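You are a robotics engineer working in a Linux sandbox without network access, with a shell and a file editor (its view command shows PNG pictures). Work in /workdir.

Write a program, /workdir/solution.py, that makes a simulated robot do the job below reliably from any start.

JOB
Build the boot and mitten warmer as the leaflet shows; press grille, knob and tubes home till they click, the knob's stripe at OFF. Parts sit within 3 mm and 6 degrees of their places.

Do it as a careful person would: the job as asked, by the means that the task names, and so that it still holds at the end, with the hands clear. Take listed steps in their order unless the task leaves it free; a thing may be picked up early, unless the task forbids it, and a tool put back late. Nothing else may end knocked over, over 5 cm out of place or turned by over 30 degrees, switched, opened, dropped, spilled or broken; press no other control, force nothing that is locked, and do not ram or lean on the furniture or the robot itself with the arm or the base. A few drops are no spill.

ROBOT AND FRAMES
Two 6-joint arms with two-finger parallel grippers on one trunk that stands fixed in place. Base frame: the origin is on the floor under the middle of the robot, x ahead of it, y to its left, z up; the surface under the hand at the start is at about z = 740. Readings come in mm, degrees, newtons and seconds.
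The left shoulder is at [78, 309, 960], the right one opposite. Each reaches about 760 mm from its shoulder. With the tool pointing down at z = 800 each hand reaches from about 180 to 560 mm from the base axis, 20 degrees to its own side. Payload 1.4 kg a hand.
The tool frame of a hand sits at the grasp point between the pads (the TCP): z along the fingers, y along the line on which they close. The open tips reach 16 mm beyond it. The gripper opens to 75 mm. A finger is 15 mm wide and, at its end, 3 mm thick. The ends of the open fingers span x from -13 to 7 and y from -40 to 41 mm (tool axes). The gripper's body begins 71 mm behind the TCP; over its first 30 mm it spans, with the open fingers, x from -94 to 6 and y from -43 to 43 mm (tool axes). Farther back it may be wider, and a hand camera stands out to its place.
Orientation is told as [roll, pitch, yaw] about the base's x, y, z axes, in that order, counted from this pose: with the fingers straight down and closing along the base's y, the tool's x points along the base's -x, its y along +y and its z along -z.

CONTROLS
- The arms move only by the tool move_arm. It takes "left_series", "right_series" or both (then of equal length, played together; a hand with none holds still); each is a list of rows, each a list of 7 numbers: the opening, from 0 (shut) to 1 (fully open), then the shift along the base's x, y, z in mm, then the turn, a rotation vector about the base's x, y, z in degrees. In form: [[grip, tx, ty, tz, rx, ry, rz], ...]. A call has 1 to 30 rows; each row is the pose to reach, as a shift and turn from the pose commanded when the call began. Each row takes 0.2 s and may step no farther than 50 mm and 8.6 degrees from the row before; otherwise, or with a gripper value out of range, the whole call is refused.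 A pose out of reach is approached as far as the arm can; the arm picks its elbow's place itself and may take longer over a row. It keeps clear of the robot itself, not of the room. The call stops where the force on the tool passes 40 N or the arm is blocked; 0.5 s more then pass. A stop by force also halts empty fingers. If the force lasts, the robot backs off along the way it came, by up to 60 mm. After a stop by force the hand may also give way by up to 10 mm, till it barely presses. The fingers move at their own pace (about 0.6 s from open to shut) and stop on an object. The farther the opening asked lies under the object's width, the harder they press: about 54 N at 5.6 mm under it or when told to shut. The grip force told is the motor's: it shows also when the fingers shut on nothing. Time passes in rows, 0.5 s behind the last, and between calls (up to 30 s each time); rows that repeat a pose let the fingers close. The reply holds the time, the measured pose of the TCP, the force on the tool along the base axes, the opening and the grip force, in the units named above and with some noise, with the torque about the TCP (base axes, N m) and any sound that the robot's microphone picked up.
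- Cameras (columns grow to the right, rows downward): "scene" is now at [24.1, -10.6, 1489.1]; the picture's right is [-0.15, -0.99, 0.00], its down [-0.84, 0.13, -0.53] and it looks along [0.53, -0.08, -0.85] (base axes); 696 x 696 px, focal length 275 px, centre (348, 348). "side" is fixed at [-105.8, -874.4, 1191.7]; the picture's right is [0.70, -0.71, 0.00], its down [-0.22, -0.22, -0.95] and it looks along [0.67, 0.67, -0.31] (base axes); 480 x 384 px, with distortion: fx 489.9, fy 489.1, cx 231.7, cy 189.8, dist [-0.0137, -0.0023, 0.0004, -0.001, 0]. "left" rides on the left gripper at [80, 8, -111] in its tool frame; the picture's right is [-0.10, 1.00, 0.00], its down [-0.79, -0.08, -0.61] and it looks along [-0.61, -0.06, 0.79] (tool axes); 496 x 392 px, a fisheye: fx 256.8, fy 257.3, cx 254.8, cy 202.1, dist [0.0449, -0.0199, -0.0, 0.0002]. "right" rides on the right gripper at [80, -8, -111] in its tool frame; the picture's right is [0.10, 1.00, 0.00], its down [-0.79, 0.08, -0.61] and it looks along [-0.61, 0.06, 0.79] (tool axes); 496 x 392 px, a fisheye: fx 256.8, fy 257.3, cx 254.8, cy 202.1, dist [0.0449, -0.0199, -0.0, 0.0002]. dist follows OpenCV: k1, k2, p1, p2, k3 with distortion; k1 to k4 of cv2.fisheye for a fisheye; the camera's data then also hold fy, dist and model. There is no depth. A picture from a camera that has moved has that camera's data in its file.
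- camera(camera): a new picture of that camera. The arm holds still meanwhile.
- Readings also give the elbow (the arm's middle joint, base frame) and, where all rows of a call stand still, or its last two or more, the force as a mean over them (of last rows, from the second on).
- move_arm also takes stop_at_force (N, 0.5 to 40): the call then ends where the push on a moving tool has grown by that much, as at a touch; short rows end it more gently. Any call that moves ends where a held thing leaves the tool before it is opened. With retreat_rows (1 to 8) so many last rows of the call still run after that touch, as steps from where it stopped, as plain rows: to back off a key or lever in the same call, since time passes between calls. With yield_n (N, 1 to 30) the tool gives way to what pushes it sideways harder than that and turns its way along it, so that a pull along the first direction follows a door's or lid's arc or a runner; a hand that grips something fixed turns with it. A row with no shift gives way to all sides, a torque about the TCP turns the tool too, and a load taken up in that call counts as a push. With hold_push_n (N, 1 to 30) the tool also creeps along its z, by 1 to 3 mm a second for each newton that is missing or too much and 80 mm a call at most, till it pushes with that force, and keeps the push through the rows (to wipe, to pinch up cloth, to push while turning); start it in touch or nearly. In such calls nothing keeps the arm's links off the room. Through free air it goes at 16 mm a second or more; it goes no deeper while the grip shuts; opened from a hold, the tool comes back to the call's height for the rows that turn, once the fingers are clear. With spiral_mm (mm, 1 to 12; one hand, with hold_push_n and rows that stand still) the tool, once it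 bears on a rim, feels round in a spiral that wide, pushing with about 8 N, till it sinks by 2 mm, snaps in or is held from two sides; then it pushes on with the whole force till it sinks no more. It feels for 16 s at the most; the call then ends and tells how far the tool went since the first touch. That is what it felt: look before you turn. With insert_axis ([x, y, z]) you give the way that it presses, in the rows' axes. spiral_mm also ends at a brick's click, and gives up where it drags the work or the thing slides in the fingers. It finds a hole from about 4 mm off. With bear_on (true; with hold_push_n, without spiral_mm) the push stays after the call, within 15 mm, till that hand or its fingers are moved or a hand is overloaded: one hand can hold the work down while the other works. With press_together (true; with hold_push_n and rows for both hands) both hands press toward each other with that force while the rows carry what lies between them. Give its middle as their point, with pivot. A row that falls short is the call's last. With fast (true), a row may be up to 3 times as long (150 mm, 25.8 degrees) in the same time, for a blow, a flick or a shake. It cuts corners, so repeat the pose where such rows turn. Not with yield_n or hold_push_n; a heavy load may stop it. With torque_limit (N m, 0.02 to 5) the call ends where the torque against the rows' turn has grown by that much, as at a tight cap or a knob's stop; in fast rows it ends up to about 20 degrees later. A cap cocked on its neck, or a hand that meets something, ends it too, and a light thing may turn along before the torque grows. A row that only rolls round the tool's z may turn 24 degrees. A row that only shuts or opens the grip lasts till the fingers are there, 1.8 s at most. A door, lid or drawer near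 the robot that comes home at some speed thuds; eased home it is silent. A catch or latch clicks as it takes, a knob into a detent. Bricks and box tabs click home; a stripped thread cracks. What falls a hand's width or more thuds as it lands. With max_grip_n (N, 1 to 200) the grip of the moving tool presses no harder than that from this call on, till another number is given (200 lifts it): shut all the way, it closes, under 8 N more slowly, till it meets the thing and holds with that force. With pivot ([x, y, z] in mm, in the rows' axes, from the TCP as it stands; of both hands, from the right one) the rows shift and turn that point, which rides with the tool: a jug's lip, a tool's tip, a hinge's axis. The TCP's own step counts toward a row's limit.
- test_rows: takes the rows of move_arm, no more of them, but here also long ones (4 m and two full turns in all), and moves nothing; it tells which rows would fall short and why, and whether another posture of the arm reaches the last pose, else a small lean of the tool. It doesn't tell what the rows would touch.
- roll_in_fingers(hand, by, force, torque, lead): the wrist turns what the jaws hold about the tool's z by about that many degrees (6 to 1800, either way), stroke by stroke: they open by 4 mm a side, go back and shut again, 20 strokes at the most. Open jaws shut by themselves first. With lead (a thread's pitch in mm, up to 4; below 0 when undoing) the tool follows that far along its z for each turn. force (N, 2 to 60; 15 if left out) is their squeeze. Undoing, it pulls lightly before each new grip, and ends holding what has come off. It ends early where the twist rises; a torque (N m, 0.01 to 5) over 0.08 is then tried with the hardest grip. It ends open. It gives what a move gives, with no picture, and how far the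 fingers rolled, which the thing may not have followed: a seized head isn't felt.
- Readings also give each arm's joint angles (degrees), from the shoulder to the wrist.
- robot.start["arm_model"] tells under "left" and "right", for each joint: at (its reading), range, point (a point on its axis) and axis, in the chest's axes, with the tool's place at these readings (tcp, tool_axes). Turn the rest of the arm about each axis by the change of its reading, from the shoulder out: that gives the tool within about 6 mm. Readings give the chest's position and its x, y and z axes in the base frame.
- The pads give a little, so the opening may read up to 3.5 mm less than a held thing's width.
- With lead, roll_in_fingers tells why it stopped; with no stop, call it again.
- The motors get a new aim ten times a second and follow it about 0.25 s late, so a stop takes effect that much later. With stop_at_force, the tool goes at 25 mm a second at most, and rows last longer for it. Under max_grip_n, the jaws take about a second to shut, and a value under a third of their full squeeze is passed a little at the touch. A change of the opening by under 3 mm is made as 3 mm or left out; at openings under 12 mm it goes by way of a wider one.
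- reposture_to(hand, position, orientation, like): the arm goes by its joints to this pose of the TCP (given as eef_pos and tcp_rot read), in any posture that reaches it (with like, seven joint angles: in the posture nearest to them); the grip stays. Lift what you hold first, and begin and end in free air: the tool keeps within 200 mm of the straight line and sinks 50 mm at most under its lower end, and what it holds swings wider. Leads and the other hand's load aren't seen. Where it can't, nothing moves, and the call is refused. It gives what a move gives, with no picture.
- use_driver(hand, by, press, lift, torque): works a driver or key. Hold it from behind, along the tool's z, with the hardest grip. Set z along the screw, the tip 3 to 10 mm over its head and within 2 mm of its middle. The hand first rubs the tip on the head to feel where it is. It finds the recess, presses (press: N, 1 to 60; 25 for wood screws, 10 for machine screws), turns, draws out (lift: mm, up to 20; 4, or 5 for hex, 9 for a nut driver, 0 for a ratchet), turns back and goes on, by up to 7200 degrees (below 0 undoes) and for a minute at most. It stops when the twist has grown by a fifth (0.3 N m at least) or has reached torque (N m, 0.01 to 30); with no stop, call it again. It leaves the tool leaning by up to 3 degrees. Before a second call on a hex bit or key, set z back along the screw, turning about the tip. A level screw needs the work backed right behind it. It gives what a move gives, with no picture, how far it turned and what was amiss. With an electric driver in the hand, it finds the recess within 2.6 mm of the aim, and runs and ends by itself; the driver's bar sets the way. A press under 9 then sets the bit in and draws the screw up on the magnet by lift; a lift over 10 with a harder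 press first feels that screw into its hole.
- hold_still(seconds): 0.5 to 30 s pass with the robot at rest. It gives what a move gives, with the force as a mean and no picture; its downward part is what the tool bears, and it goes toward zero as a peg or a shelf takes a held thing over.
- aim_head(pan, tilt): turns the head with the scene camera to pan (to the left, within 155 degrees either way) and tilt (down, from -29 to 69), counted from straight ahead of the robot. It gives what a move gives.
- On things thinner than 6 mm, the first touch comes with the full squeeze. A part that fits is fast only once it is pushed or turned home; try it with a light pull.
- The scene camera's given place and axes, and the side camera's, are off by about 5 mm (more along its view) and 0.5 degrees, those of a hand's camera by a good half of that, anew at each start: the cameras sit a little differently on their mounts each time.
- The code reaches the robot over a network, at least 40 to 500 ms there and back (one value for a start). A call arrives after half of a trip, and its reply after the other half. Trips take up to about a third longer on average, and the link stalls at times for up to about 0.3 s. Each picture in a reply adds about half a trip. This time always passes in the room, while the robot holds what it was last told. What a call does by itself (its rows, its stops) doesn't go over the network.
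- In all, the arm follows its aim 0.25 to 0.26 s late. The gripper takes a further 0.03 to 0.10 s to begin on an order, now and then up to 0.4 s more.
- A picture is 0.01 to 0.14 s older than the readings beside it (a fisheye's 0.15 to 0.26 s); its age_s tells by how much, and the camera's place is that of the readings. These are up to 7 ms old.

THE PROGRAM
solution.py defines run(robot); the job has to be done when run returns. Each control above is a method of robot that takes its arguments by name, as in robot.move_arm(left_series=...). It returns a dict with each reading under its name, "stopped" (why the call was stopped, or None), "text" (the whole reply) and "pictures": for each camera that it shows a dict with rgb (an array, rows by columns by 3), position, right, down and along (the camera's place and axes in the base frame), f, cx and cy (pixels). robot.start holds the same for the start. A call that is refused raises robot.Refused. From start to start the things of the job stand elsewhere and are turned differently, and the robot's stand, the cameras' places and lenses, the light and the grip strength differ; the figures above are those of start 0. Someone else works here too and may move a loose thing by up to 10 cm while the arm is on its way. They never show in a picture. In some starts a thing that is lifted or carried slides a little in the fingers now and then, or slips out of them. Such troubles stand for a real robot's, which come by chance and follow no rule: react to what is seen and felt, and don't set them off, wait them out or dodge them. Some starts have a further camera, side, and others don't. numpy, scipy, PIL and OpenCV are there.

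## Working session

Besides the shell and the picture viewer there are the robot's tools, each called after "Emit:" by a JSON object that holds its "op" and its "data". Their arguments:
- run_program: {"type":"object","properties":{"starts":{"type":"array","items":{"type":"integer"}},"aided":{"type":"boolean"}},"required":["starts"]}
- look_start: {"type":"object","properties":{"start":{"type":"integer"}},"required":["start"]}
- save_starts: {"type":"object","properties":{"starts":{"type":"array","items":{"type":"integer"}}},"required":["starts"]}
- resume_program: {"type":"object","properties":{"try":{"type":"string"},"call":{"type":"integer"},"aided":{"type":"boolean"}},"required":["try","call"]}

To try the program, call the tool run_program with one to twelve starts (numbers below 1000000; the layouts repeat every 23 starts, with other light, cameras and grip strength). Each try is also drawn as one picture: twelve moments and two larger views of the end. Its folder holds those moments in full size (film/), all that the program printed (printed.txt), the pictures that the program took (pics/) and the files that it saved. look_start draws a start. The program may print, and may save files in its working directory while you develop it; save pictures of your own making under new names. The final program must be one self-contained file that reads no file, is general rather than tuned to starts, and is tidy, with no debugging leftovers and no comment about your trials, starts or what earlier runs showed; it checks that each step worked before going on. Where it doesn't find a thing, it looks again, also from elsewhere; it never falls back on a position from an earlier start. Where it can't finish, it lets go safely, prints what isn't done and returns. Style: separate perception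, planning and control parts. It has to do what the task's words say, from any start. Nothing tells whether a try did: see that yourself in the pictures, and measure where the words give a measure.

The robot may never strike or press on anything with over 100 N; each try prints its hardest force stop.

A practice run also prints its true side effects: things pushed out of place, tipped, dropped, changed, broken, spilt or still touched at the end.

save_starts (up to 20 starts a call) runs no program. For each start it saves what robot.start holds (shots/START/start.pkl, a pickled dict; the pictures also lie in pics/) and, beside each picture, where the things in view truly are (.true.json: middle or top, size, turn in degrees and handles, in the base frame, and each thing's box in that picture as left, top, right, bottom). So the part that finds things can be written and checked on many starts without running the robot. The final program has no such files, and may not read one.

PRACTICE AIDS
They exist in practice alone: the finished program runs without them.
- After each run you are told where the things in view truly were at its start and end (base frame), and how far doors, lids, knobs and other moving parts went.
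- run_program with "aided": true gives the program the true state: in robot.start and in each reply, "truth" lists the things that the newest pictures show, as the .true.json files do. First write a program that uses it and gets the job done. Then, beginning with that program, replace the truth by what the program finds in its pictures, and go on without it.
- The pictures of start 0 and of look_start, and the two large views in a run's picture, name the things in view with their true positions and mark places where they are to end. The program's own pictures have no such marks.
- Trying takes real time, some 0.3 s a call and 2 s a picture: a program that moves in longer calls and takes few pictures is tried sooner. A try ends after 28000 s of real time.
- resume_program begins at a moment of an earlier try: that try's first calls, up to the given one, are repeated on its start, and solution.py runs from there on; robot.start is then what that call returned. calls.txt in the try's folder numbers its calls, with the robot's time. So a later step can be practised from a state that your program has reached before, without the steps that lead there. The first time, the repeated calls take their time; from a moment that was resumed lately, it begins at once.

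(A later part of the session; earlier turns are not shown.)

Emit:
{"op": "run_program", "data": {"starts": [801,802,803,804,805,806,807,808,809,810,811,812], "aided": true}}

```text
start 801: the program ran to its end; ended at 828 s after 440 calls; force stops 0; side effects: none; picture: runs/054_start801/film.png
truly, at the start (base frame, mm): blower base middle [456.0, -41.0, 773.0], turned -89.0 degrees; fan impeller middle [471.0, 181.0, 753.0], turned -6.0 degrees; charcoal cartridge middle [327.0, -325.0, 760.0], turned -111.0 degrees; charcoal cartridge middle [346.0, -212.0, 760.0], turned -110.0 degrees; boot nozzle middle [393.0, -296.0, 774.0], turned -91.0 degrees; mitten nozzle middle [294.0, -46.0, 779.0], turned -115.0 degrees; mitten nozzle middle [574.0, -182.0, 779.0], turned 71.0 degrees; boot nozzle middle [336.0, -577.0, 774.0], turned -171.0 degrees; long air tube middle [680.0, 497.0, 756.0], turned 52.0 degrees; short air tube middle [393.0, 246.0, 756.0], turned 152.0 degrees; short air tube middle [641.0, 217.0, 762.0], turned -105.0 degrees; long air tube middle [654.0, 284.0, 763.0], turned -81.0 degrees; fan grille middle [416.0, 391.0, 750.0], turned -87.0 degrees; timer knob middle [413.0, -361.0, 749.0], turned 106.0 degrees; tube board middle [579.0, 290.0, 753.0], turned -97.0 degrees
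truly, at the end (base frame, mm): blower base middle [456.0, -41.0, 773.0], turned -89.0 degrees; charcoal cartridge middle [422.0, -77.0, 795.0], turned -87.0 degrees; charcoal cartridge middle [421.0, -21.0, 795.0], turned 146.0 degrees; boot nozzle middle [495.0, -151.0, 927.0], turned -21.0 degrees; mitten nozzle middle [494.0, -77.0, 886.0], turned 163.0 degrees; mitten nozzle middle [493.0, -3.0, 886.0], turned 79.0 degrees; boot nozzle middle [492.0, 71.0, 927.0], turned -59.0 degrees; long air tube middle [492.0, 71.0, 843.0], turned 25.0 degrees; short air tube middle [494.0, -77.0, 820.0], turned 107.0 degrees; short air tube middle [493.0, -3.0, 820.0], turned -6.0 degrees; long air tube middle [495.0, -151.0, 843.0], turned -164.0 degrees; fan grille middle [420.0, 54.0, 799.0], turned 56.0 degrees; timer knob middle [423.0, -146.0, 805.0], turned -89.0 degrees; nozzle rack middle [500.0, -370.0, 749.0], turned -90.0 degrees
[440 828s] UNDONE [] real 1464s cpu 84s pics 106

start 802: the program ran to its end; ended at 961 s after 432 calls; force stops 0; side effects: none; picture: runs/054_start802/film.png
truly, at the start (base frame, mm): blower base middle [510.0, 100.0, 773.0], turned -90.0 degrees; fan impeller middle [638.0, 263.0, 753.0], turned -79.0 degrees; charcoal cartridge middle [362.0, 144.0, 760.0], turned -23.0 degrees; charcoal cartridge middle [631.0, 20.0, 760.0], turned -127.0 degrees; boot nozzle middle [736.0, -209.0, 774.0], turned -6.0 degrees; mitten nozzle middle [386.0, -355.0, 779.0], turned 118.0 degrees; mitten nozzle middle [418.0, -103.0, 779.0], turned 168.0 degrees; boot nozzle middle [675.0, -277.0, 774.0], turned 175.0 degrees; long air tube middle [446.0, 496.0, 763.0], turned -80.0 degrees; short air tube middle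 [491.0, 412.0, 763.0], turned -77.0 degrees; short air tube middle [680.0, 384.0, 756.0], turned 141.0 degrees; long air tube middle [629.0, 465.0, 756.0], turned -13.0 degrees; fan grille middle [384.0, 372.0, 750.0], turned 103.0 degrees; timer knob middle [396.0, -276.0, 749.0], turned 8.0 degrees; nozzle rack middle [550.0, -220.0, 749.0], turned -90.0 degrees; tube board middle [541.0, 465.0, 753.0], turned -74.0 degrees
truly, at the end (base frame, mm): blower base middle [510.0, 100.0, 773.0], turned -90.0 degrees; fan impeller middle [476.0, 195.0, 788.0], turned -33.0 degrees; charcoal cartridge middle [476.0, 121.0, 795.0], turned 142.0 degrees; charcoal cartridge middle [476.0, 65.0, 795.0], turned -172.0 degrees; boot nozzle middle [548.0, 211.0, 927.0], turned 24.0 degrees; mitten nozzle middle [547.0, 137.0, 886.0], turned -160.0 degrees; mitten nozzle middle [548.0, 63.0, 886.0], turned 131.0 degrees; boot nozzle middle [549.0, -11.0, 927.0], turned -118.0 degrees; long air tube middle [548.0, 211.0, 843.0], turned -1.0 degrees; short air tube middle [548.0, 63.0, 820.0], turned 134.0 degrees; short air tube middle [548.0, 137.0, 820.0], turned -136.0 degrees; long air tube middle [548.0, -11.0, 843.0], turned -70.0 degrees; fan grille middle [476.0, 195.0, 799.0], turned 73.0 degrees; timer knob middle [476.0, -5.0, 805.0], turned -89.0 degrees; tube board middle [541.0, 465.0, 753.0], turned -74.0 degrees
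[432 960s] UNDONE [] real 1598s cpu 96s pics 101

start 803: the program ran to its end; ended at 1048 s after 439 calls; force stops 0; side effects: none; picture: runs/054_start803/film.png
truly, at the start (base frame, mm): blower base middle [468.0, 27.0, 773.0], turned -89.0 degrees; fan impeller middle [366.0, 244.0, 753.0], turned 126.0 degrees; charcoal cartridge middle [408.0, -286.0, 760.0], turned 120.0 degrees; charcoal cartridge middle [368.0, -209.0, 760.0], turned 153.0 degrees; boot nozzle middle [510.0, -431.0, 774.0], turned 22.0 degrees; mitten nozzle middle [458.0, -214.0, 779.0], turned 103.0 degrees; mitten nozzle middle [632.0, -355.0, 779.0], turned 157.0 degrees; boot nozzle middle [411.0, -456.0, 774.0], turned -68.0 degrees; long air tube middle [386.0, 456.0, 756.0], turned -180.0 degrees; short air tube middle [498.0, 267.0, 762.0], turned 48.0 degrees; short air tube middle [627.0, 210.0, 762.0], turned -132.0 degrees; long air tube middle [709.0, 362.0, 756.0], turned -17.0 degrees; fan grille middle [366.0, 358.0, 750.0], turned 93.0 degrees; timer knob middle [578.0, -476.0, 749.0], turned 158.0 degrees; tube board middle [569.0, 341.0, 753.0], turned -93.0 degrees; nozzle rack middle [550.0, -270.0, 749.0], turned -90.0 degrees
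truly, at the end (base frame, mm): blower base middle [468.0, 27.0, 773.0], turned -89.0 degrees; fan impeller middle [433.0, 122.0, 788.0], turned -53.0 degrees; charcoal cartridge middle [433.0, 47.0, 795.0], turned 144.0 degrees; charcoal cartridge middle [434.0, -9.0, 795.0], turned -177.0 degrees; boot nozzle middle [504.0, 138.0, 927.0], turned 105.0 degrees; mitten nozzle middle [507.0, -10.0, 886.0], turned 163.0 degrees; mitten nozzle middle [505.0, 65.0, 886.0], turned -112.0 degrees; boot nozzle middle [507.0, -84.0, 927.0], turned 23.0 degrees; long air tube middle [504.0, 139.0, 843.0], turned 9.0 degrees; short air tube middle [506.0, -9.0, 820.0], turned 95.0 degrees; short air tube middle [505.0, 65.0, 820.0], turned 1.0 degrees; long air tube middle [508.0, -83.0, 843.0], turned -164.0 degrees; fan grille middle [432.0, 122.0, 799.0], turned -109.0 degrees; timer knob middle [435.0, -78.0, 805.0], turned -89.0 degrees
[439 1048s] UNDONE [] real 1669s cpu 75s pics 106

start 804: the program ran to its end; ended at 925 s after 494 calls; force stops 0; side effects: none; picture: runs/054_start804/film.png
truly, at the start (base frame, mm): blower base middle [442.0, 68.0, 773.0], turned -20.0 degrees; fan impeller middle [297.0, 317.0, 753.0], turned 179.0 degrees; charcoal cartridge middle [267.0, -143.0, 760.0], turned 87.0 degrees; charcoal cartridge middle [544.0, -392.0, 760.0], turned -95.0 degrees; boot nozzle middle [537.0, -286.0, 774.0], turned -174.0 degrees; mitten nozzle middle [332.0, -326.0, 779.0], turned 100.0 degrees; mitten nozzle middle [362.0, -480.0, 779.0], turned -151.0 degrees; boot nozzle middle [306.0, -226.0, 774.0], turned 24.0 degrees; long air tube middle [526.0, 495.0, 756.0], turned 58.0 degrees; short air tube middle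 [344.0, 274.0, 756.0], turned 18.0 degrees; short air tube middle [555.0, 277.0, 763.0], turned -132.0 degrees; long air tube middle [564.0, 433.0, 763.0], turned -114.0 degrees; fan grille middle [286.0, 441.0, 750.0], turned -28.0 degrees; timer knob middle [475.0, -88.0, 749.0], turned -88.0 degrees; nozzle rack middle [450.0, -270.0, 749.0], turned -90.0 degrees; tube board middle [496.0, 336.0, 753.0], turned -88.0 degrees
truly, at the end (base frame, mm): blower base middle [442.0, 68.0, 773.0], turned -20.0 degrees; fan impeller middle [341.0, 70.0, 788.0], turned 63.0 degrees; charcoal cartridge middle [411.0, 43.0, 795.0], turned -68.0 degrees; charcoal cartridge middle [464.0, 24.0, 795.0], turned 5.0 degrees; boot nozzle middle [559.0, 65.0, 927.0], turned -164.0 degrees; mitten nozzle middle [490.0, 91.0, 886.0], turned 34.0 degrees; mitten nozzle middle [421.0, 116.0, 886.0], turned -36.0 degrees; boot nozzle middle [352.0, 142.0, 927.0], turned 26.0 degrees; long air tube middle [559.0, 65.0, 843.0], turned 2.0 degrees; short air tube middle [421.0, 117.0, 820.0], turned -35.0 degrees; short air tube middle [490.0, 91.0, 820.0], turned 149.0 degrees; long air tube middle [352.0, 143.0, 843.0], turned 141.0 degrees; fan grille middle [341.0, 70.0, 799.0], turned -102.0 degrees; timer knob middle [529.0, 0.0, 805.0], turned -20.0 degrees; nozzle rack middle [450.0, -270.0, 749.0], turned -90.0 degrees; tube board middle [496.0, 336.0, 753.0], turned -88.0 degrees
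[177 329s] Setback: the cartridge is not as expected.
[494 925s] UNDONE [] real 1582s cpu 70s pics 118

start 805: the program ran to its end; ended at 936 s after 462 calls; force stops 0; side effects: none; picture: runs/054_start805/film.png
truly, at the start (base frame, mm): blower base middle [537.0, -80.0, 773.0], turned -90.0 degrees; fan impeller middle [357.0, -56.0, 753.0], turned -165.0 degrees; charcoal cartridge middle [405.0, -191.0, 760.0], turned -70.0 degrees; charcoal cartridge middle [385.0, -381.0, 760.0], turned -78.0 degrees; boot nozzle middle [626.0, -543.0, 774.0], turned 49.0 degrees; mitten nozzle middle [348.0, -170.0, 779.0], turned 169.0 degrees; mitten nozzle middle [363.0, -309.0, 779.0], turned -132.0 degrees; boot nozzle middle [656.0, -292.0, 774.0], turned 177.0 degrees; long air tube middle [454.0, 302.0, 756.0], turned 141.0 degrees; short air tube middle [499.0, 181.0, 756.0], turned 0.0 degrees; short air tube middle [616.0, 149.0, 762.0], turned -134.0 degrees; long air tube middle [624.0, 281.0, 763.0], turned -64.0 degrees; fan grille middle [373.0, 263.0, 750.0], turned 155.0 degrees; timer knob middle [422.0, -127.0, 749.0], turned 101.0 degrees; tube board middle [552.0, 275.0, 753.0], turned -89.0 degrees; nozzle rack middle [550.0, -370.0, 749.0], turned -90.0 degrees
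truly, at the end (base frame, mm): blower base middle [537.0, -80.0, 773.0], turned -90.0 degrees; fan impeller middle [503.0, 15.0, 788.0], turned 67.0 degrees; charcoal cartridge middle [502.0, -60.0, 795.0], turned 79.0 degrees; charcoal cartridge middle [503.0, -116.0, 795.0], turned -55.0 degrees; boot nozzle middle [575.0, 32.0, 927.0], turned 134.0 degrees; mitten nozzle middle [575.0, -116.0, 886.0], turned 93.0 degrees; mitten nozzle middle [574.0, -43.0, 886.0], turned 158.0 degrees; boot nozzle middle [575.0, -191.0, 927.0], turned 147.0 degrees; long air tube middle [575.0, 31.0, 843.0], turned 11.0 degrees; short air tube middle [575.0, -117.0, 820.0], turned 145.0 degrees; short air tube middle [575.0, -43.0, 820.0], turned 104.0 degrees; long air tube middle [575.0, -191.0, 843.0], turned -171.0 degrees; fan grille middle [503.0, 15.0, 799.0], turned -149.0 degrees; timer knob middle [503.0, -185.0, 805.0], turned -90.0 degrees
[149 283s] Setback: the fingers did not close on the cartridge.
[462 936s] UNDONE [] real 1711s cpu 82s pics 109

start 806: the program ran to its end; ended at 1140 s after 566 calls; force stops 0; side effects: none; picture: runs/054_start806/film.png
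truly, at the start (base frame, mm): blower base middle [430.0, 30.0, 773.0], turned -92.0 degrees; fan impeller middle [343.0, 259.0, 753.0], turned -88.0 degrees; charcoal cartridge middle [283.0, 69.0, 760.0], turned 166.0 degrees; charcoal cartridge middle [373.0, -385.0, 760.0], turned 162.0 degrees; boot nozzle middle [262.0, -109.0, 774.0], turned 38.0 degrees; mitten nozzle middle [333.0, -251.0, 779.0], turned -37.0 degrees; mitten nozzle middle [627.0, -382.0, 779.0], turned 115.0 degrees; boot nozzle middle [259.0, -14.0, 774.0], turned 123.0 degrees; long air tube middle [398.0, 431.0, 756.0], turned -26.0 degrees; short air tube middle [539.0, 299.0, 756.0], turned 174.0 degrees; short air tube middle [563.0, 238.0, 756.0], turned 127.0 degrees; long air tube middle [591.0, 359.0, 756.0], turned 36.0 degrees; fan grille middle [328.0, 378.0, 750.0], turned 100.0 degrees; timer knob middle [276.0, -346.0, 749.0], turned -165.0 degrees; nozzle rack middle [450.0, -270.0, 749.0], turned -90.0 degrees; tube board middle [495.0, 368.0, 753.0], turned -97.0 degrees
truly, at the end (base frame, mm): blower base middle [430.0, 30.0, 773.0], turned -92.0 degrees; fan impeller middle [400.0, 127.0, 788.0], turned -97.0 degrees; charcoal cartridge middle [396.0, 51.0, 795.0], turned -31.0 degrees; charcoal cartridge middle [393.0, -5.0, 795.0], turned 32.0 degrees; boot nozzle middle [463.0, -83.0, 927.0], turned 28.0 degrees; mitten nozzle middle [466.0, -9.0, 886.0], turned -31.0 degrees; mitten nozzle middle [469.0, 65.0, 886.0], turned 136.0 degrees; boot nozzle middle [473.0, 139.0, 927.0], turned -118.0 degrees; long air tube middle [463.0, -83.0, 843.0], turned -103.0 degrees; short air tube middle [469.0, 65.0, 820.0], turned -50.0 degrees; short air tube middle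 [466.0, -9.0, 820.0], turned 52.0 degrees; long air tube middle [472.0, 139.0, 843.0], turned -52.0 degrees; fan grille middle [400.0, 126.0, 799.0], turned 43.0 degrees; timer knob middle [391.0, -74.0, 805.0], turned -93.0 degrees; tube board middle [495.0, 368.0, 753.0], turned -97.0 degrees; nozzle rack middle [450.0, -270.0, 749.0], turned -90.0 degrees
[129 284s] Setback: the grille does not go in.
[566 1140s] UNDONE [] real 2077s cpu 95s pics 126

start 807: the program ran to its end; ended at 866 s after 453 calls; force stops 0; side effects: none; picture: runs/054_start807/film.png
truly, at the start (base frame, mm): blower base middle [504.0, -13.0, 773.0], turned 168.0 degrees; fan impeller middle [439.0, 158.0, 753.0], turned -172.0 degrees; charcoal cartridge middle [359.0, -154.0, 760.0], turned -6.0 degrees; charcoal cartridge middle [282.0, -91.0, 760.0], turned -115.0 degrees; boot nozzle middle [671.0, -284.0, 774.0], turned 39.0 degrees; mitten nozzle middle [366.0, -315.0, 779.0], turned -125.0 degrees; mitten nozzle middle [588.0, -373.0, 779.0], turned -121.0 degrees; boot nozzle middle [350.0, -244.0, 774.0], turned -83.0 degrees; long air tube middle [581.0, 445.0, 765.0], turned -124.0 degrees; short air tube middle [473.0, 408.0, 768.0], turned 100.0 degrees; short air tube middle [401.0, 256.0, 756.0], turned -167.0 degrees; long air tube middle [592.0, 381.0, 762.0], turned -102.0 degrees; fan grille middle [357.0, 253.0, 750.0], turned 88.0 degrees; timer knob middle [415.0, -246.0, 749.0], turned 47.0 degrees; tube board middle [502.0, 412.0, 753.0], turned -116.0 degrees; nozzle rack middle [500.0, -270.0, 749.0], turned -90.0 degrees
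truly, at the end (base frame, mm): blower base middle [504.0, -13.0, 773.0], turned 168.0 degrees; fan impeller middle [604.0, 1.0, 788.0], turned 151.0 degrees; charcoal cartridge middle [530.0, 16.0, 795.0], turned 4.0 degrees; charcoal cartridge middle [475.0, 28.0, 795.0], turned -37.0 degrees; boot nozzle middle [605.0, -73.0, 927.0], turned 35.0 degrees; mitten nozzle middle [460.0, -43.0, 886.0], turned 19.0 degrees; mitten nozzle middle [532.0, -58.0, 886.0], turned -50.0 degrees; boot nozzle middle [387.0, -27.0, 927.0], turned -126.0 degrees; long air tube middle [387.0, -27.0, 843.0], turned -19.0 degrees; short air tube middle [532.0, -58.0, 820.0], turned -139.0 degrees; short air tube middle [459.0, -42.0, 820.0], turned -144.0 degrees; long air tube middle [604.0, -73.0, 843.0], turned 168.0 degrees; fan grille middle [604.0, 0.0, 799.0], turned -6.0 degrees; timer knob middle [408.0, 42.0, 805.0], turned 166.0 degrees; tube board middle [502.0, 412.0, 753.0], turned -116.0 degrees
[453 866s] UNDONE [] real 1489s cpu 73s pics 108

start 808: the program ran to its end; ended at 1011 s after 516 calls; force stops 0; side effects: none; picture: runs/054_start808/film.png
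truly, at the start (base frame, mm): blower base middle [480.0, 46.0, 773.0], turned -134.0 degrees; fan impeller middle [302.0, 459.0, 753.0], turned 24.0 degrees; charcoal cartridge middle [275.0, -119.0, 760.0], turned -154.0 degrees; charcoal cartridge middle [345.0, -268.0, 760.0], turned -127.0 degrees; boot nozzle middle [602.0, -358.0, 774.0], turned 168.0 degrees; mitten nozzle middle [281.0, -200.0, 779.0], turned 159.0 degrees; mitten nozzle middle [411.0, -451.0, 779.0], turned -42.0 degrees; boot nozzle middle [278.0, -21.0, 774.0], turned -23.0 degrees; long air tube middle [582.0, 641.0, 756.0], turned 65.0 degrees; short air tube middle [626.0, 377.0, 756.0], turned -51.0 degrees; short air tube middle [471.0, 298.0, 756.0], turned 74.0 degrees; long air tube middle [554.0, 451.0, 768.0], turned 92.0 degrees; fan grille middle [300.0, 275.0, 750.0], turned -98.0 degrees; timer knob middle [322.0, -344.0, 749.0], turned 116.0 degrees; nozzle rack middle [450.0, -270.0, 749.0], turned -90.0 degrees; tube board middle [540.0, 381.0, 753.0], turned -75.0 degrees
truly, at the end (base frame, mm): blower base middle [480.0, 46.0, 773.0], turned -134.0 degrees; fan impeller middle [521.0, 139.0, 788.0], turned -14.0 degrees; charcoal cartridge middle [469.0, 84.0, 795.0], turned -47.0 degrees; charcoal cartridge middle [430.0, 44.0, 795.0], turned 81.0 degrees; boot nozzle middle [431.0, -61.0, 927.0], turned 162.0 degrees; mitten nozzle middle [482.0, -7.0, 886.0], turned 48.0 degrees; mitten nozzle middle [533.0, 46.0, 886.0], turned 43.0 degrees; boot nozzle middle [584.0, 100.0, 927.0], turned 61.0 degrees; long air tube middle [431.0, -61.0, 843.0], turned -9.0 degrees; short air tube middle [482.0, -7.0, 820.0], turned -165.0 degrees; short air tube middle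 [533.0, 46.0, 820.0], turned 53.0 degrees; long air tube middle [584.0, 100.0, 843.0], turned 61.0 degrees; fan grille middle [521.0, 138.0, 799.0], turned -67.0 degrees; timer knob middle [383.0, -6.0, 805.0], turned -134.0 degrees; nozzle rack middle [450.0, -270.0, 749.0], turned -90.0 degrees; tube board middle [539.0, 381.0, 753.0], turned -75.0 degrees
[122 225s] Setback: the cartridge is not as expected.
[254 489s] Setback: stopped in row 6 (left hand): the held thing left the tool; the commanded pose is now the measured one.
[516 1011s] UNDONE [] real 1747s cpu 121s pics 123

start 809: the program ran to its end; ended at 995 s after 513 calls; force stops 0; side effects: none; picture: runs/054_start809/film.png
truly, at the start (base frame, mm): blower base middle [462.0, 7.0, 773.0], turned -180.0 degrees; fan impeller middle [487.0, 168.0, 753.0], turned 16.0 degrees; charcoal cartridge middle [390.0, -241.0, 760.0], turned 68.0 degrees; charcoal cartridge middle [376.0, -386.0, 760.0], turned 98.0 degrees; boot nozzle middle [506.0, -213.0, 780.0], turned 27.0 degrees; mitten nozzle middle [276.0, -208.0, 779.0], turned -160.0 degrees; mitten nozzle middle [531.0, -135.0, 779.0], turned 103.0 degrees; boot nozzle middle [334.0, -137.0, 774.0], turned 4.0 degrees; long air tube middle [479.0, 507.0, 756.0], turned -19.0 degrees; short air tube middle [569.0, 303.0, 762.0], turned 25.0 degrees; short air tube middle [420.0, 319.0, 756.0], turned 135.0 degrees; long air tube middle [506.0, 412.0, 768.0], turned 96.0 degrees; fan grille middle [329.0, 333.0, 750.0], turned 178.0 degrees; timer knob middle [378.0, -438.0, 749.0], turned 88.0 degrees; nozzle rack middle [503.0, -312.0, 749.0], turned -92.0 degrees; tube board middle [519.0, 352.0, 753.0], turned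 -108.0 degrees
truly, at the end (base frame, mm): blower base middle [462.0, 6.0, 773.0], turned -180.0 degrees; fan impeller middle [557.0, 41.0, 788.0], turned 37.0 degrees; charcoal cartridge middle [483.0, 40.0, 795.0], turned 142.0 degrees; charcoal cartridge middle [426.0, 40.0, 795.0], turned 8.0 degrees; boot nozzle middle [573.0, -31.0, 927.0], turned 21.0 degrees; mitten nozzle middle [425.0, -32.0, 886.0], turned 110.0 degrees; mitten nozzle middle [499.0, -32.0, 886.0], turned 125.0 degrees; boot nozzle middle [351.0, -31.0, 927.0], turned 146.0 degrees; long air tube middle [352.0, -32.0, 843.0], turned -16.0 degrees; short air tube middle [426.0, -32.0, 820.0], turned -165.0 degrees; short air tube middle [500.0, -31.0, 820.0], turned 109.0 degrees; long air tube middle [574.0, -31.0, 843.0], turned -177.0 degrees; fan grille middle [557.0, 41.0, 799.0], turned -122.0 degrees; timer knob middle [357.0, 40.0, 805.0], turned 179.0 degrees; nozzle rack middle [502.0, -312.0, 749.0], turned -92.0 degrees; tube board middle [519.0, 352.0, 753.0], turned -108.0 degrees
[473 925s] Setback: the long tube has come loose.
[513 995s] UNDONE [] real 1698s cpu 92s pics 120

start 810: the program ran to its end; ended at 963 s after 438 calls; force stops 0; side effects: none; picture: runs/054_start810/film.png
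truly, at the start (base frame, mm): blower base middle [541.0, -23.0, 773.0], turned -89.0 degrees; fan impeller middle [369.0, 67.0, 753.0], turned 130.0 degrees; charcoal cartridge middle [687.0, -409.0, 760.0], turned 20.0 degrees; charcoal cartridge middle [427.0, -431.0, 760.0], turned 15.0 degrees; boot nozzle middle [652.0, -321.0, 774.0], turned -61.0 degrees; mitten nozzle middle [408.0, -146.0, 779.0], turned 52.0 degrees; mitten nozzle middle [425.0, -537.0, 779.0], turned -114.0 degrees; boot nozzle middle [419.0, -369.0, 774.0], turned 106.0 degrees; long air tube middle [563.0, 499.0, 756.0], turned -87.0 degrees; short air tube middle [407.0, 278.0, 756.0], turned -136.0 degrees; short air tube middle [578.0, 192.0, 768.0], turned -15.0 degrees; long air tube middle [595.0, 324.0, 765.0], turned 119.0 degrees; fan grille middle [408.0, 346.0, 750.0], turned -17.0 degrees; timer knob middle [511.0, -512.0, 749.0], turned -10.0 degrees; tube board middle [544.0, 297.0, 753.0], turned -89.0 degrees
truly, at the end (base frame, mm): blower base middle [541.0, -23.0, 773.0], turned -89.0 degrees; fan impeller middle [505.0, 71.0, 788.0], turned -11.0 degrees; charcoal cartridge middle [506.0, -4.0, 795.0], turned 104.0 degrees; charcoal cartridge middle [507.0, -60.0, 795.0], turned -118.0 degrees; boot nozzle middle [577.0, 88.0, 927.0], turned -36.0 degrees; mitten nozzle middle [579.0, -60.0, 886.0], turned 85.0 degrees; mitten nozzle middle [578.0, 14.0, 886.0], turned -70.0 degrees; boot nozzle middle [581.0, -134.0, 927.0], turned 160.0 degrees; long air tube middle [577.0, 89.0, 843.0], turned 8.0 degrees; short air tube middle [578.0, 15.0, 820.0], turned 1.0 degrees; short air tube middle [580.0, -59.0, 820.0], turned -162.0 degrees; long air tube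 middle [581.0, -133.0, 843.0], turned 170.0 degrees; fan grille middle [505.0, 71.0, 799.0], turned -38.0 degrees; timer knob middle [509.0, -129.0, 805.0], turned -87.0 degrees
[438 963s] UNDONE [] real 1540s cpu 70s pics 105

start 811: the program ran to its end; ended at 983 s after 493 calls; force stops 0; side effects: none; picture: runs/054_start811/film.png
truly, at the start (base frame, mm): blower base middle [419.0, -81.0, 773.0], turned -90.0 degrees; fan impeller middle [279.0, -217.0, 753.0], turned 117.0 degrees; charcoal cartridge middle [472.0, -594.0, 760.0], turned -54.0 degrees; charcoal cartridge middle [579.0, -432.0, 760.0], turned 67.0 degrees; boot nozzle middle [630.0, -291.0, 774.0], turned 106.0 degrees; mitten nozzle middle [336.0, -299.0, 779.0], turned 20.0 degrees; mitten nozzle middle [410.0, -613.0, 779.0], turned -111.0 degrees; boot nozzle middle [393.0, -456.0, 774.0], turned -144.0 degrees; long air tube middle [469.0, 398.0, 763.0], turned -111.0 degrees; short air tube middle [479.0, 274.0, 756.0], turned 144.0 degrees; short air tube middle [516.0, 209.0, 756.0], turned 16.0 degrees; long air tube middle [559.0, 355.0, 768.0], turned 113.0 degrees; fan grille middle [410.0, 267.0, 750.0], turned 89.0 degrees; timer knob middle [417.0, -332.0, 749.0], turned -103.0 degrees; nozzle rack middle [500.0, -420.0, 749.0], turned -90.0 degrees; tube board middle [586.0, 288.0, 753.0], turned -69.0 degrees
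truly, at the end (base frame, mm): blower base middle [419.0, -81.0, 773.0], turned -90.0 degrees; fan impeller middle [385.0, 14.0, 788.0], turned 155.0 degrees; charcoal cartridge middle [385.0, -117.0, 795.0], turned -1.0 degrees; charcoal cartridge middle [385.0, -61.0, 795.0], turned 60.0 degrees; boot nozzle middle [457.0, 30.0, 927.0], turned -171.0 degrees; mitten nozzle middle [457.0, -117.0, 886.0], turned 126.0 degrees; mitten nozzle middle [457.0, -44.0, 886.0], turned -89.0 degrees; boot nozzle middle [458.0, -192.0, 927.0], turned -161.0 degrees; long air tube middle [457.0, 30.0, 843.0], turned 105.0 degrees; short air tube middle [457.0, -44.0, 820.0], turned 115.0 degrees; short air tube middle [457.0, -118.0, 820.0], turned 36.0 degrees; long air tube middle [457.0, -192.0, 843.0], turned -178.0 degrees; fan grille middle [385.0, 14.0, 799.0], turned -16.0 degrees; timer knob middle [385.0, -186.0, 805.0], turned -87.0 degrees; nozzle rack middle [500.0, -420.0, 749.0], turned -90.0 degrees
[493 983s] UNDONE [] real 1761s cpu 80s pics 116

start 812: the program ran to its end; ended at 876 s after 434 calls; force stops 0; side effects: none; picture: runs/054_start812/film.png
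truly, at the start (base frame, mm): blower base middle [363.0, 36.0, 773.0], turned -94.0 degrees; fan impeller middle [629.0, 388.0, 753.0], turned -40.0 degrees; charcoal cartridge middle [540.0, -9.0, 760.0], turned -88.0 degrees; charcoal cartridge middle [659.0, -117.0, 760.0], turned -150.0 degrees; boot nozzle middle [601.0, -21.0, 774.0], turned 102.0 degrees; mitten nozzle middle [502.0, 61.0, 779.0], turned 139.0 degrees; mitten nozzle middle [584.0, -426.0, 779.0], turned 8.0 degrees; boot nozzle middle [370.0, -174.0, 774.0], turned -141.0 degrees; long air tube middle [518.0, 591.0, 762.0], turned 10.0 degrees; short air tube middle [427.0, 394.0, 756.0], turned -176.0 degrees; short air tube middle [421.0, 303.0, 756.0], turned 163.0 degrees; long air tube middle [429.0, 535.0, 756.0], turned 166.0 degrees; fan grille middle [341.0, 368.0, 750.0], turned 40.0 degrees; timer knob middle [401.0, -293.0, 749.0], turned -119.0 degrees; nozzle rack middle [500.0, -220.0, 749.0], turned -90.0 degrees; tube board middle [504.0, 400.0, 753.0], turned -88.0 degrees
truly, at the end (base frame, mm): blower base middle [363.0, 36.0, 773.0], turned -94.0 degrees; fan impeller middle [336.0, 133.0, 788.0], turned -7.0 degrees; charcoal cartridge middle [327.0, 3.0, 795.0], turned -175.0 degrees; charcoal cartridge middle [331.0, 57.0, 795.0], turned -59.0 degrees; boot nozzle middle [409.0, 144.0, 927.0], turned 152.0 degrees; mitten nozzle middle [404.0, 70.0, 886.0], turned 75.0 degrees; mitten nozzle middle [398.0, -4.0, 886.0], turned 18.0 degrees; boot nozzle middle [393.0, -78.0, 927.0], turned 5.0 degrees; long air tube middle [393.0, -78.0, 843.0], turned 121.0 degrees; short air tube middle [404.0, 70.0, 820.0], turned 101.0 degrees; short air tube middle [398.0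, -4.0, 820.0], turned -123.0 degrees; long air tube middle [409.0, 144.0, 843.0], turned 86.0 degrees; fan grille middle [336.0, 133.0, 799.0], turned 170.0 degrees; timer knob middle [322.0, -67.0, 805.0], turned -95.0 degrees; tube board middle [504.0, 400.0, 753.0], turned -88.0 degrees
[434 876s] UNDONE [] real 1616s cpu 78s pics 96
```

```bash
cd /workdir; cp dev/solution_052.py solution.py; awk -v a=55 -v b=165 '{n=substr($0,2,4)+0; if(n>=a&&n<=b)print}' runs/054_start806/log.txt | cut -c1-170 | head -130
```

```text
[ 56   115]  grip: width 53.6 at [-0.4  0.  16.8] ax 0.1 -0.0 
[ 59   118]  look: left base False  
[ 59   118]  measure_held: sup 0.95 vis 0.71 moved 0.6mm 0.2d at [-0.8  0.1 17.2] ax 0.1 -0.1 ERR [-3.1  1.7  1.8] tilt est 0 true 0 
[ 59   118]  fit 
[ 63   125]   look: left base True sup 1.00 vis 0.46 moved 2.0mm 0.2d surprise 2.1 
[ 63   125]   measure_held: sup 0.85 vis 0.52 moved 2.9mm 0.3d at [-0.1  0.1 19.7] ax -0.3 -0.0 ERR [-1.7 -1.6  2.9] tilt est 0 true 1 
[ 65   131]   steer: aim [0. 0.] F 3.0 h -1.0 circ 0 -> [0.4 0.2 2.3] w 52.9 
[ 66   134]   steer: aim [0. 0.] F 3.0 h -1.0 circ 1.1 -> [0.1 0.7 2.2] w 52.9 
[ 67   137]   steer: aim [0. 0.] F 3.0 h -1.0 circ 1.6 -> [-1.7 -1.6 -2.7] w 52.9 
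[ 68   140]   steer: aim [-1.7 -1.6] F 3.9 h -6.0 circ 0 -> [-1.  -2.3 -3. ] w 52.9 
[ 69   143]   steer: aim [0. 0.] F 3.0 h -4.0 circ 2.2 -> [-1.2 -3.2 -2.7] w 52.9 
[ 69   143]   seek: False 
[ 70   145]   steer: aim [-1.2 -3.2] F 0.0 h 12.0 circ 0 -> [-2.4 -3.5  8.2] w 52.9 
[ 72   146]   look: left base True sup 1.00 vis 0.47 moved 1.4mm 0.2d surprise 2.3 
[ 72   146]   measure_held: sup 0.88 vis 0.53 moved 2.7mm 0.4d at [-0.2 -0.  19.5] ax -0.3 0.0 ERR [-1.3 -1.2  2.8] tilt est 1 true 1 
[ 74   152]   steer: aim [0. 0.] F 3.0 h -1.0 circ 0 -> [0.6 1.3 2.3] w 52.9 
[ 75   155]   steer: aim [0. 0.] F 3.0 h -1.0 circ 1.1 -> [0.  0.9 2.2] w 52.9 
[ 76   158]   steer: aim [0. 0.] F 3.0 h -1.0 circ 1.6 -> [ 0.1 -1.5 -2.2] w 52.9 
[ 77   162]   steer: aim [0. 0.] F 3.0 h -1.0 circ 2.2 -> [-0.6 -0.5 -2.1] w 52.9 
[ 77   162]   seek: False 
[ 78   164]   steer: aim [-0.6 -0.5] F 0.0 h 12.0 circ 0 -> [-3.2 -0.9  7.2] w 52.9 
[ 80   165]   look: left base True sup 1.00 vis 0.47 moved 1.0mm 0.2d surprise 1.8 
[ 80   165]   measure_held: sup 0.93 vis 0.50 moved 2.6mm 0.3d at [-0.2 -0.1 19.4] ax -0.3 0.0 ERR [-1.1 -1.8  2.8] tilt est 1 true 1 
[ 82   170]   steer: aim [1.7 3.6] F 3.0 h -1.0 circ 0 -> [3.2 3.6 2.7] w 52.9 
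[ 83   174]   steer: aim [1.7 3.6] F 3.0 h 1.7 circ 1.1 -> [3.4 3.4 2.8] w 52.9 
[ 84   177]   steer: aim [1.7 3.6] F 3.0 h 1.7 circ 1.6 -> [1.4 2.8 2.8] w 52.9 
[ 85   181]   steer: aim [1.7 3.6] F 3.0 h 1.7 circ 2.2 -> [4.3 0.5 2.5] w 52.9 
[ 85   181]   seek: False 
[ 86   183]   steer: aim [4.3 0.5] F 0.0 h 14.5 circ 0 -> [ 4.2  1.2 10.7] w 52.9 
[ 88   184]   look: left base True sup 1.00 vis 0.46 moved 0.2mm 0.2d surprise 1.5 
[ 88   184]   measure_held: sup 0.86 vis 0.53 moved 2.5mm 0.5d at [-0.1  0.1 19.3] ax -0.4 0.0 ERR [-1.6 -1.5  3.2] tilt est 1 true 2 
[ 90   189]   steer: aim [-1.7 -3.6] F 3.0 h -1.0 circ 0 -> [-1.3 -2.3 -2.3] w 52.9 
[ 91   193]   steer: aim [-1.7 -3.6] F 3.0 h -1.0 circ 1.1 -> [-1.9 -2.3 -2.2] w 52.9 
[ 92   196]   steer: aim [-1.7 -3.6] F 3.0 h -1.0 circ 1.6 -> [-1.4 -2.5 -1.9] w 52.9 
[ 93   200]   steer: aim [-1.7 -3.6] F 3.0 h -1.0 circ 2.2 -> [-1.6 -2.4 -2.3] w 52.9 
[ 93   200]   seek: False 
[ 94   202]   steer: aim [-1.6 -2.4] F 0.0 h 12.0 circ 0 -> [-1.1 -2.6  8.9] w 52.9 
[ 96   203]   look: left base True sup 1.00 vis 0.45 moved 0.9mm 0.1d surprise 1.2 
[ 96   203]   measure_held: sup 0.85 vis 0.49 moved 2.6mm 0.2d at [-0.1  0.  19.4] ax -0.1 -0.0 ERR [-1.1 -1.7  3. ] tilt est 0 true 2 
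[ 98   208]   steer: aim [-3.2  1.5] F 3.0 h -1.0 circ 0 -> [-3.1  1.9  2. ] w 52.9 
[ 99   212]   steer: aim [-3.2  1.5] F 3.0 h -1.0 circ 1.1 -> [-2.1  0.9  2.5] w 52.9 
[100   215]   steer: aim [-3.2  1.5] F 3.0 h -1.0 circ 1.6 -> [-1.6 -0.6 -2.7] w 52.9 
[101   217]   steer: aim [-1.6 -0.6] F 3.9 h -6.0 circ 0 -> [ 0.4 -2.1 -2.3] w 52.9 
[102   221]   steer: aim [-3.2  1.5] F 3.0 h -3.3 circ 2.2 -> [-0.9 -0.8 -2.6] w 52.9 
[102   221]   seek: False 
[103   223]   steer: aim [-0.9 -0.8] F 0.0 h 12.0 circ 0 -> [-0.3 -0.6  8.7] w 52.9 
[105   224]   look: left base True sup 1.00 vis 0.46 moved 1.2mm 0.1d surprise 1.8 
[105   224]   measure_held: sup 0.86 vis 0.49 moved 2.6mm 0.3d at [-0.1  0.  19.4] ax -0.2 -0.1 ERR [-1.4 -1.5  3.1] tilt est 0 true 1 
[107   229]   steer: aim [ 3.2 -1.5] F 3.0 h -1.0 circ 0 -> [ 4.6 -2.9  2.9] w 52.9 
[108   233]   steer: aim [ 3.2 -1.5] F 3.0 h 1.9 circ 1.1 -> [ 4.2 -2.1  2.7] w 52.9 
[109   236]   steer: aim [ 3.2 -1.5] F 3.0 h 1.9 circ 1.6 -> [-2.1 -2.6 -2.5] w 52.9 
[110   238]   steer: aim [-2.1 -2.6] F 3.9 h -6.0 circ 0 -> [-1.  -3.5 -2.7] w 52.9 
[111   242]   steer: aim [ 3.2 -1.5] F 3.0 h -3.7 circ 2.2 -> [-0.3 -3.3 -2.4] w 52.9 
[111   242]   seek: False 
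[112   244]   steer: aim [-0.3 -3.3] F 0.0 h 12.0 circ 0 -> [-1.9 -2.8  7.4] w 52.9 
[114   245]   look: left base True sup 1.00 vis 0.46 moved 0.7mm 0.1d surprise 1.1 
[114   245]   measure_held: sup 0.84 vis 0.52 moved 2.6mm 0.4d at [-0.2 -0.  19.4] ax -0.3 -0.0 ERR [-1.5 -1.8  2.9] tilt est 0 true 1 
[116   250]   steer: aim [3.3 7.3] F 3.0 h -1.0 circ 0 -> [5.  7.6 2.4] w 52.9 
[117   254]   steer: aim [3.3 7.3] F 3.0 h -1.0 circ 1.1 -> [4.5 6.9 2.8] w 52.9 
[118   257]   steer: aim [3.3 7.3] F 3.0 h 1.8 circ 1.6 -> [1.7 4.8 2.9] w 52.9 
[119   261]   steer: aim [3.3 7.3] F 3.0 h 1.8 circ 2.2 -> [5.4 6.2 3. ] w 52.9 
[119   261]   seek: False 
[120   263]   steer: aim [5.4 6.2] F 0.0 h 15.0 circ 0 -> [ 5.2  6.  10.8] w 52.9 
[122   264]   look: left base True sup 1.00 vis 0.47 moved 0.2mm 0.1d surprise 0.7 
[122   264]   measure_held: sup 0.89 vis 0.59 moved 2.4mm 0.4d at [-0.   0.1 19.2] ax -0.3 -0.0 ERR [-1.4 -1.8  3.2] tilt est 0 true 2 
[124   269]   steer: aim [-3.3 -7.3] F 3.0 h -1.0 circ 0 -> [-2.2 -8.5  4. ] w 52.9 
[125   273]   steer: aim [-3.3 -7.3] F 3.0 h 3.0 circ 1.1 -> [-6.3 -7.9  3.9] w 52.9 
[126   276]   steer: aim [-3.3 -7.3] F 3.0 h 3.0 circ 1.6 -> [ -4.2 -10.1   3.5] w 52.9 
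[127   279]   steer: aim [-3.3 -7.3] F 3.0 h 3.0 circ 2.2 -> [-1.4 -3.7 -0.4] w 52.9 
[128   282]   steer: aim [-1.4 -3.7] F 3.9 h -6.0 circ 0 -> [-0.9 -3.9 -2.4] w 52.9 
[128   282]   seek: False 
[129   284]   steer: aim [-0.9 -3.9] F 0.0 h 12.0 circ 0 -> [-1.7 -3.9  8.6] w 52.9 
[129   284] Setback: the grille does not go in.
[129   284] clear_hands 
[132   286]  look: left base True sup 1.00 vis 0.50 moved 0.8mm 0.1d surprise 2.0 
[132   286]  measure_held: sup 0.94 vis 0.64 moved 2.7mm 0.5d at [-0.2  0.1 19.5] ax 0.6 0.0 ERR [-1.3 -1.9  3. ] tilt est 1 true 2 
[132   286]  put_down 
[135   290]   look: left base False  
[135   290]   measure_held: sup 0.89 vis 0.72 moved 2.7mm 0.4d at [-0.2 -0.  19.5] ax -0.3 0.0 ERR [-0.7 -0.3  3.5] tilt est 1 true 1 
[140   299]   let_go:  
[140   299] supply ======== grille (real 699s, 25 pics)
[140   299]  survey 
[142   302]   look: scene base True sup 1.00 vis 1.00 moved 0.8mm 0.2d surprise 0.5 
[142   302]  survey: lost: [] 
[142   302]  next_move: grille left cost 4.7 sure True from [341. 281. 750.] lean 0 roll 0 to (-95.0, -34.0) lean 0 hold 8 open 67 
[145   306]  look: left base False  
[145   306]  measure: grille True sup 1.00 vis 1.00 moved 1.1mm 0.0d [340.6 282.3 750.8] lean 0 ERR [-1.8  0.6  0.8] tilt est 0 true 0 
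[145   306]  measure: long tube True sup 0.91 vis 0.58 moved 0.3mm 0.4d [400.1 431.9 755.8] lean 90 ERR [-2.5  1.3 -0.2] tilt est 90 true 90 
[145   306]  next_move: grille left cost 4.7 sure True from [341. 282. 751.] lean 0 roll 0 to (-95.0, -34.0) lean 0 hold 8 open 67 
[149   311]  look: left base False  
[149   311]  measure: grille True sup 0.97 vis 1.00 moved 0.9mm 0.3d [341.2 282.3 751.4] lean 0 ERR [-1.2  0.6  1.4] tilt est 0 true 0 
[151   316]  grip: width 53.3 at [-0.6 -0.  15.6] ax 0.2 0.0 
[154   319]  look: left base False  
[154   319]  measure_held: sup 1.00 vis 0.71 moved 0.6mm 0.2d at [-0.2 -0.1 16.1] ax -0.0 0.0 ERR [-1.8  0.4  0.4] tilt est 0 true 0 
[154   319]  fit 
[159   330]   look: left base True sup 1.00 vis 0.31 moved 0.6mm 0.2d surprise 1.0 
[159   330]   measure_held: sup 0.97 vis 0.55 moved 1.9mm 0.5d at [ 0.3  0.1 17.2] ax 0.7 -0.1 ERR [-0.9  0.9  0.9] tilt est 1 true 1 
[161   336]   steer: aim [0. 0.] F 3.0 h -1.0 circ 0 -> [-0.6  0.7 -4.9] w 53.3 
[162   338]   steer: aim [-0.6  0.7] F 3.9 h -6.0 circ 0 -> [-0.7 -0.7 -4.9] w 53.3 
[162   338]   seek: True 
[163   342]   TEXT move_arm None snap
[163   342]   steer: aim [-0.7 -0.7] F 21.0 h -4.9 circ 0 -> [-0.4 -0.3 -5.7] w 53.3 
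[163   342]   press_home: press: True 
[165   345]   let_go:  
```

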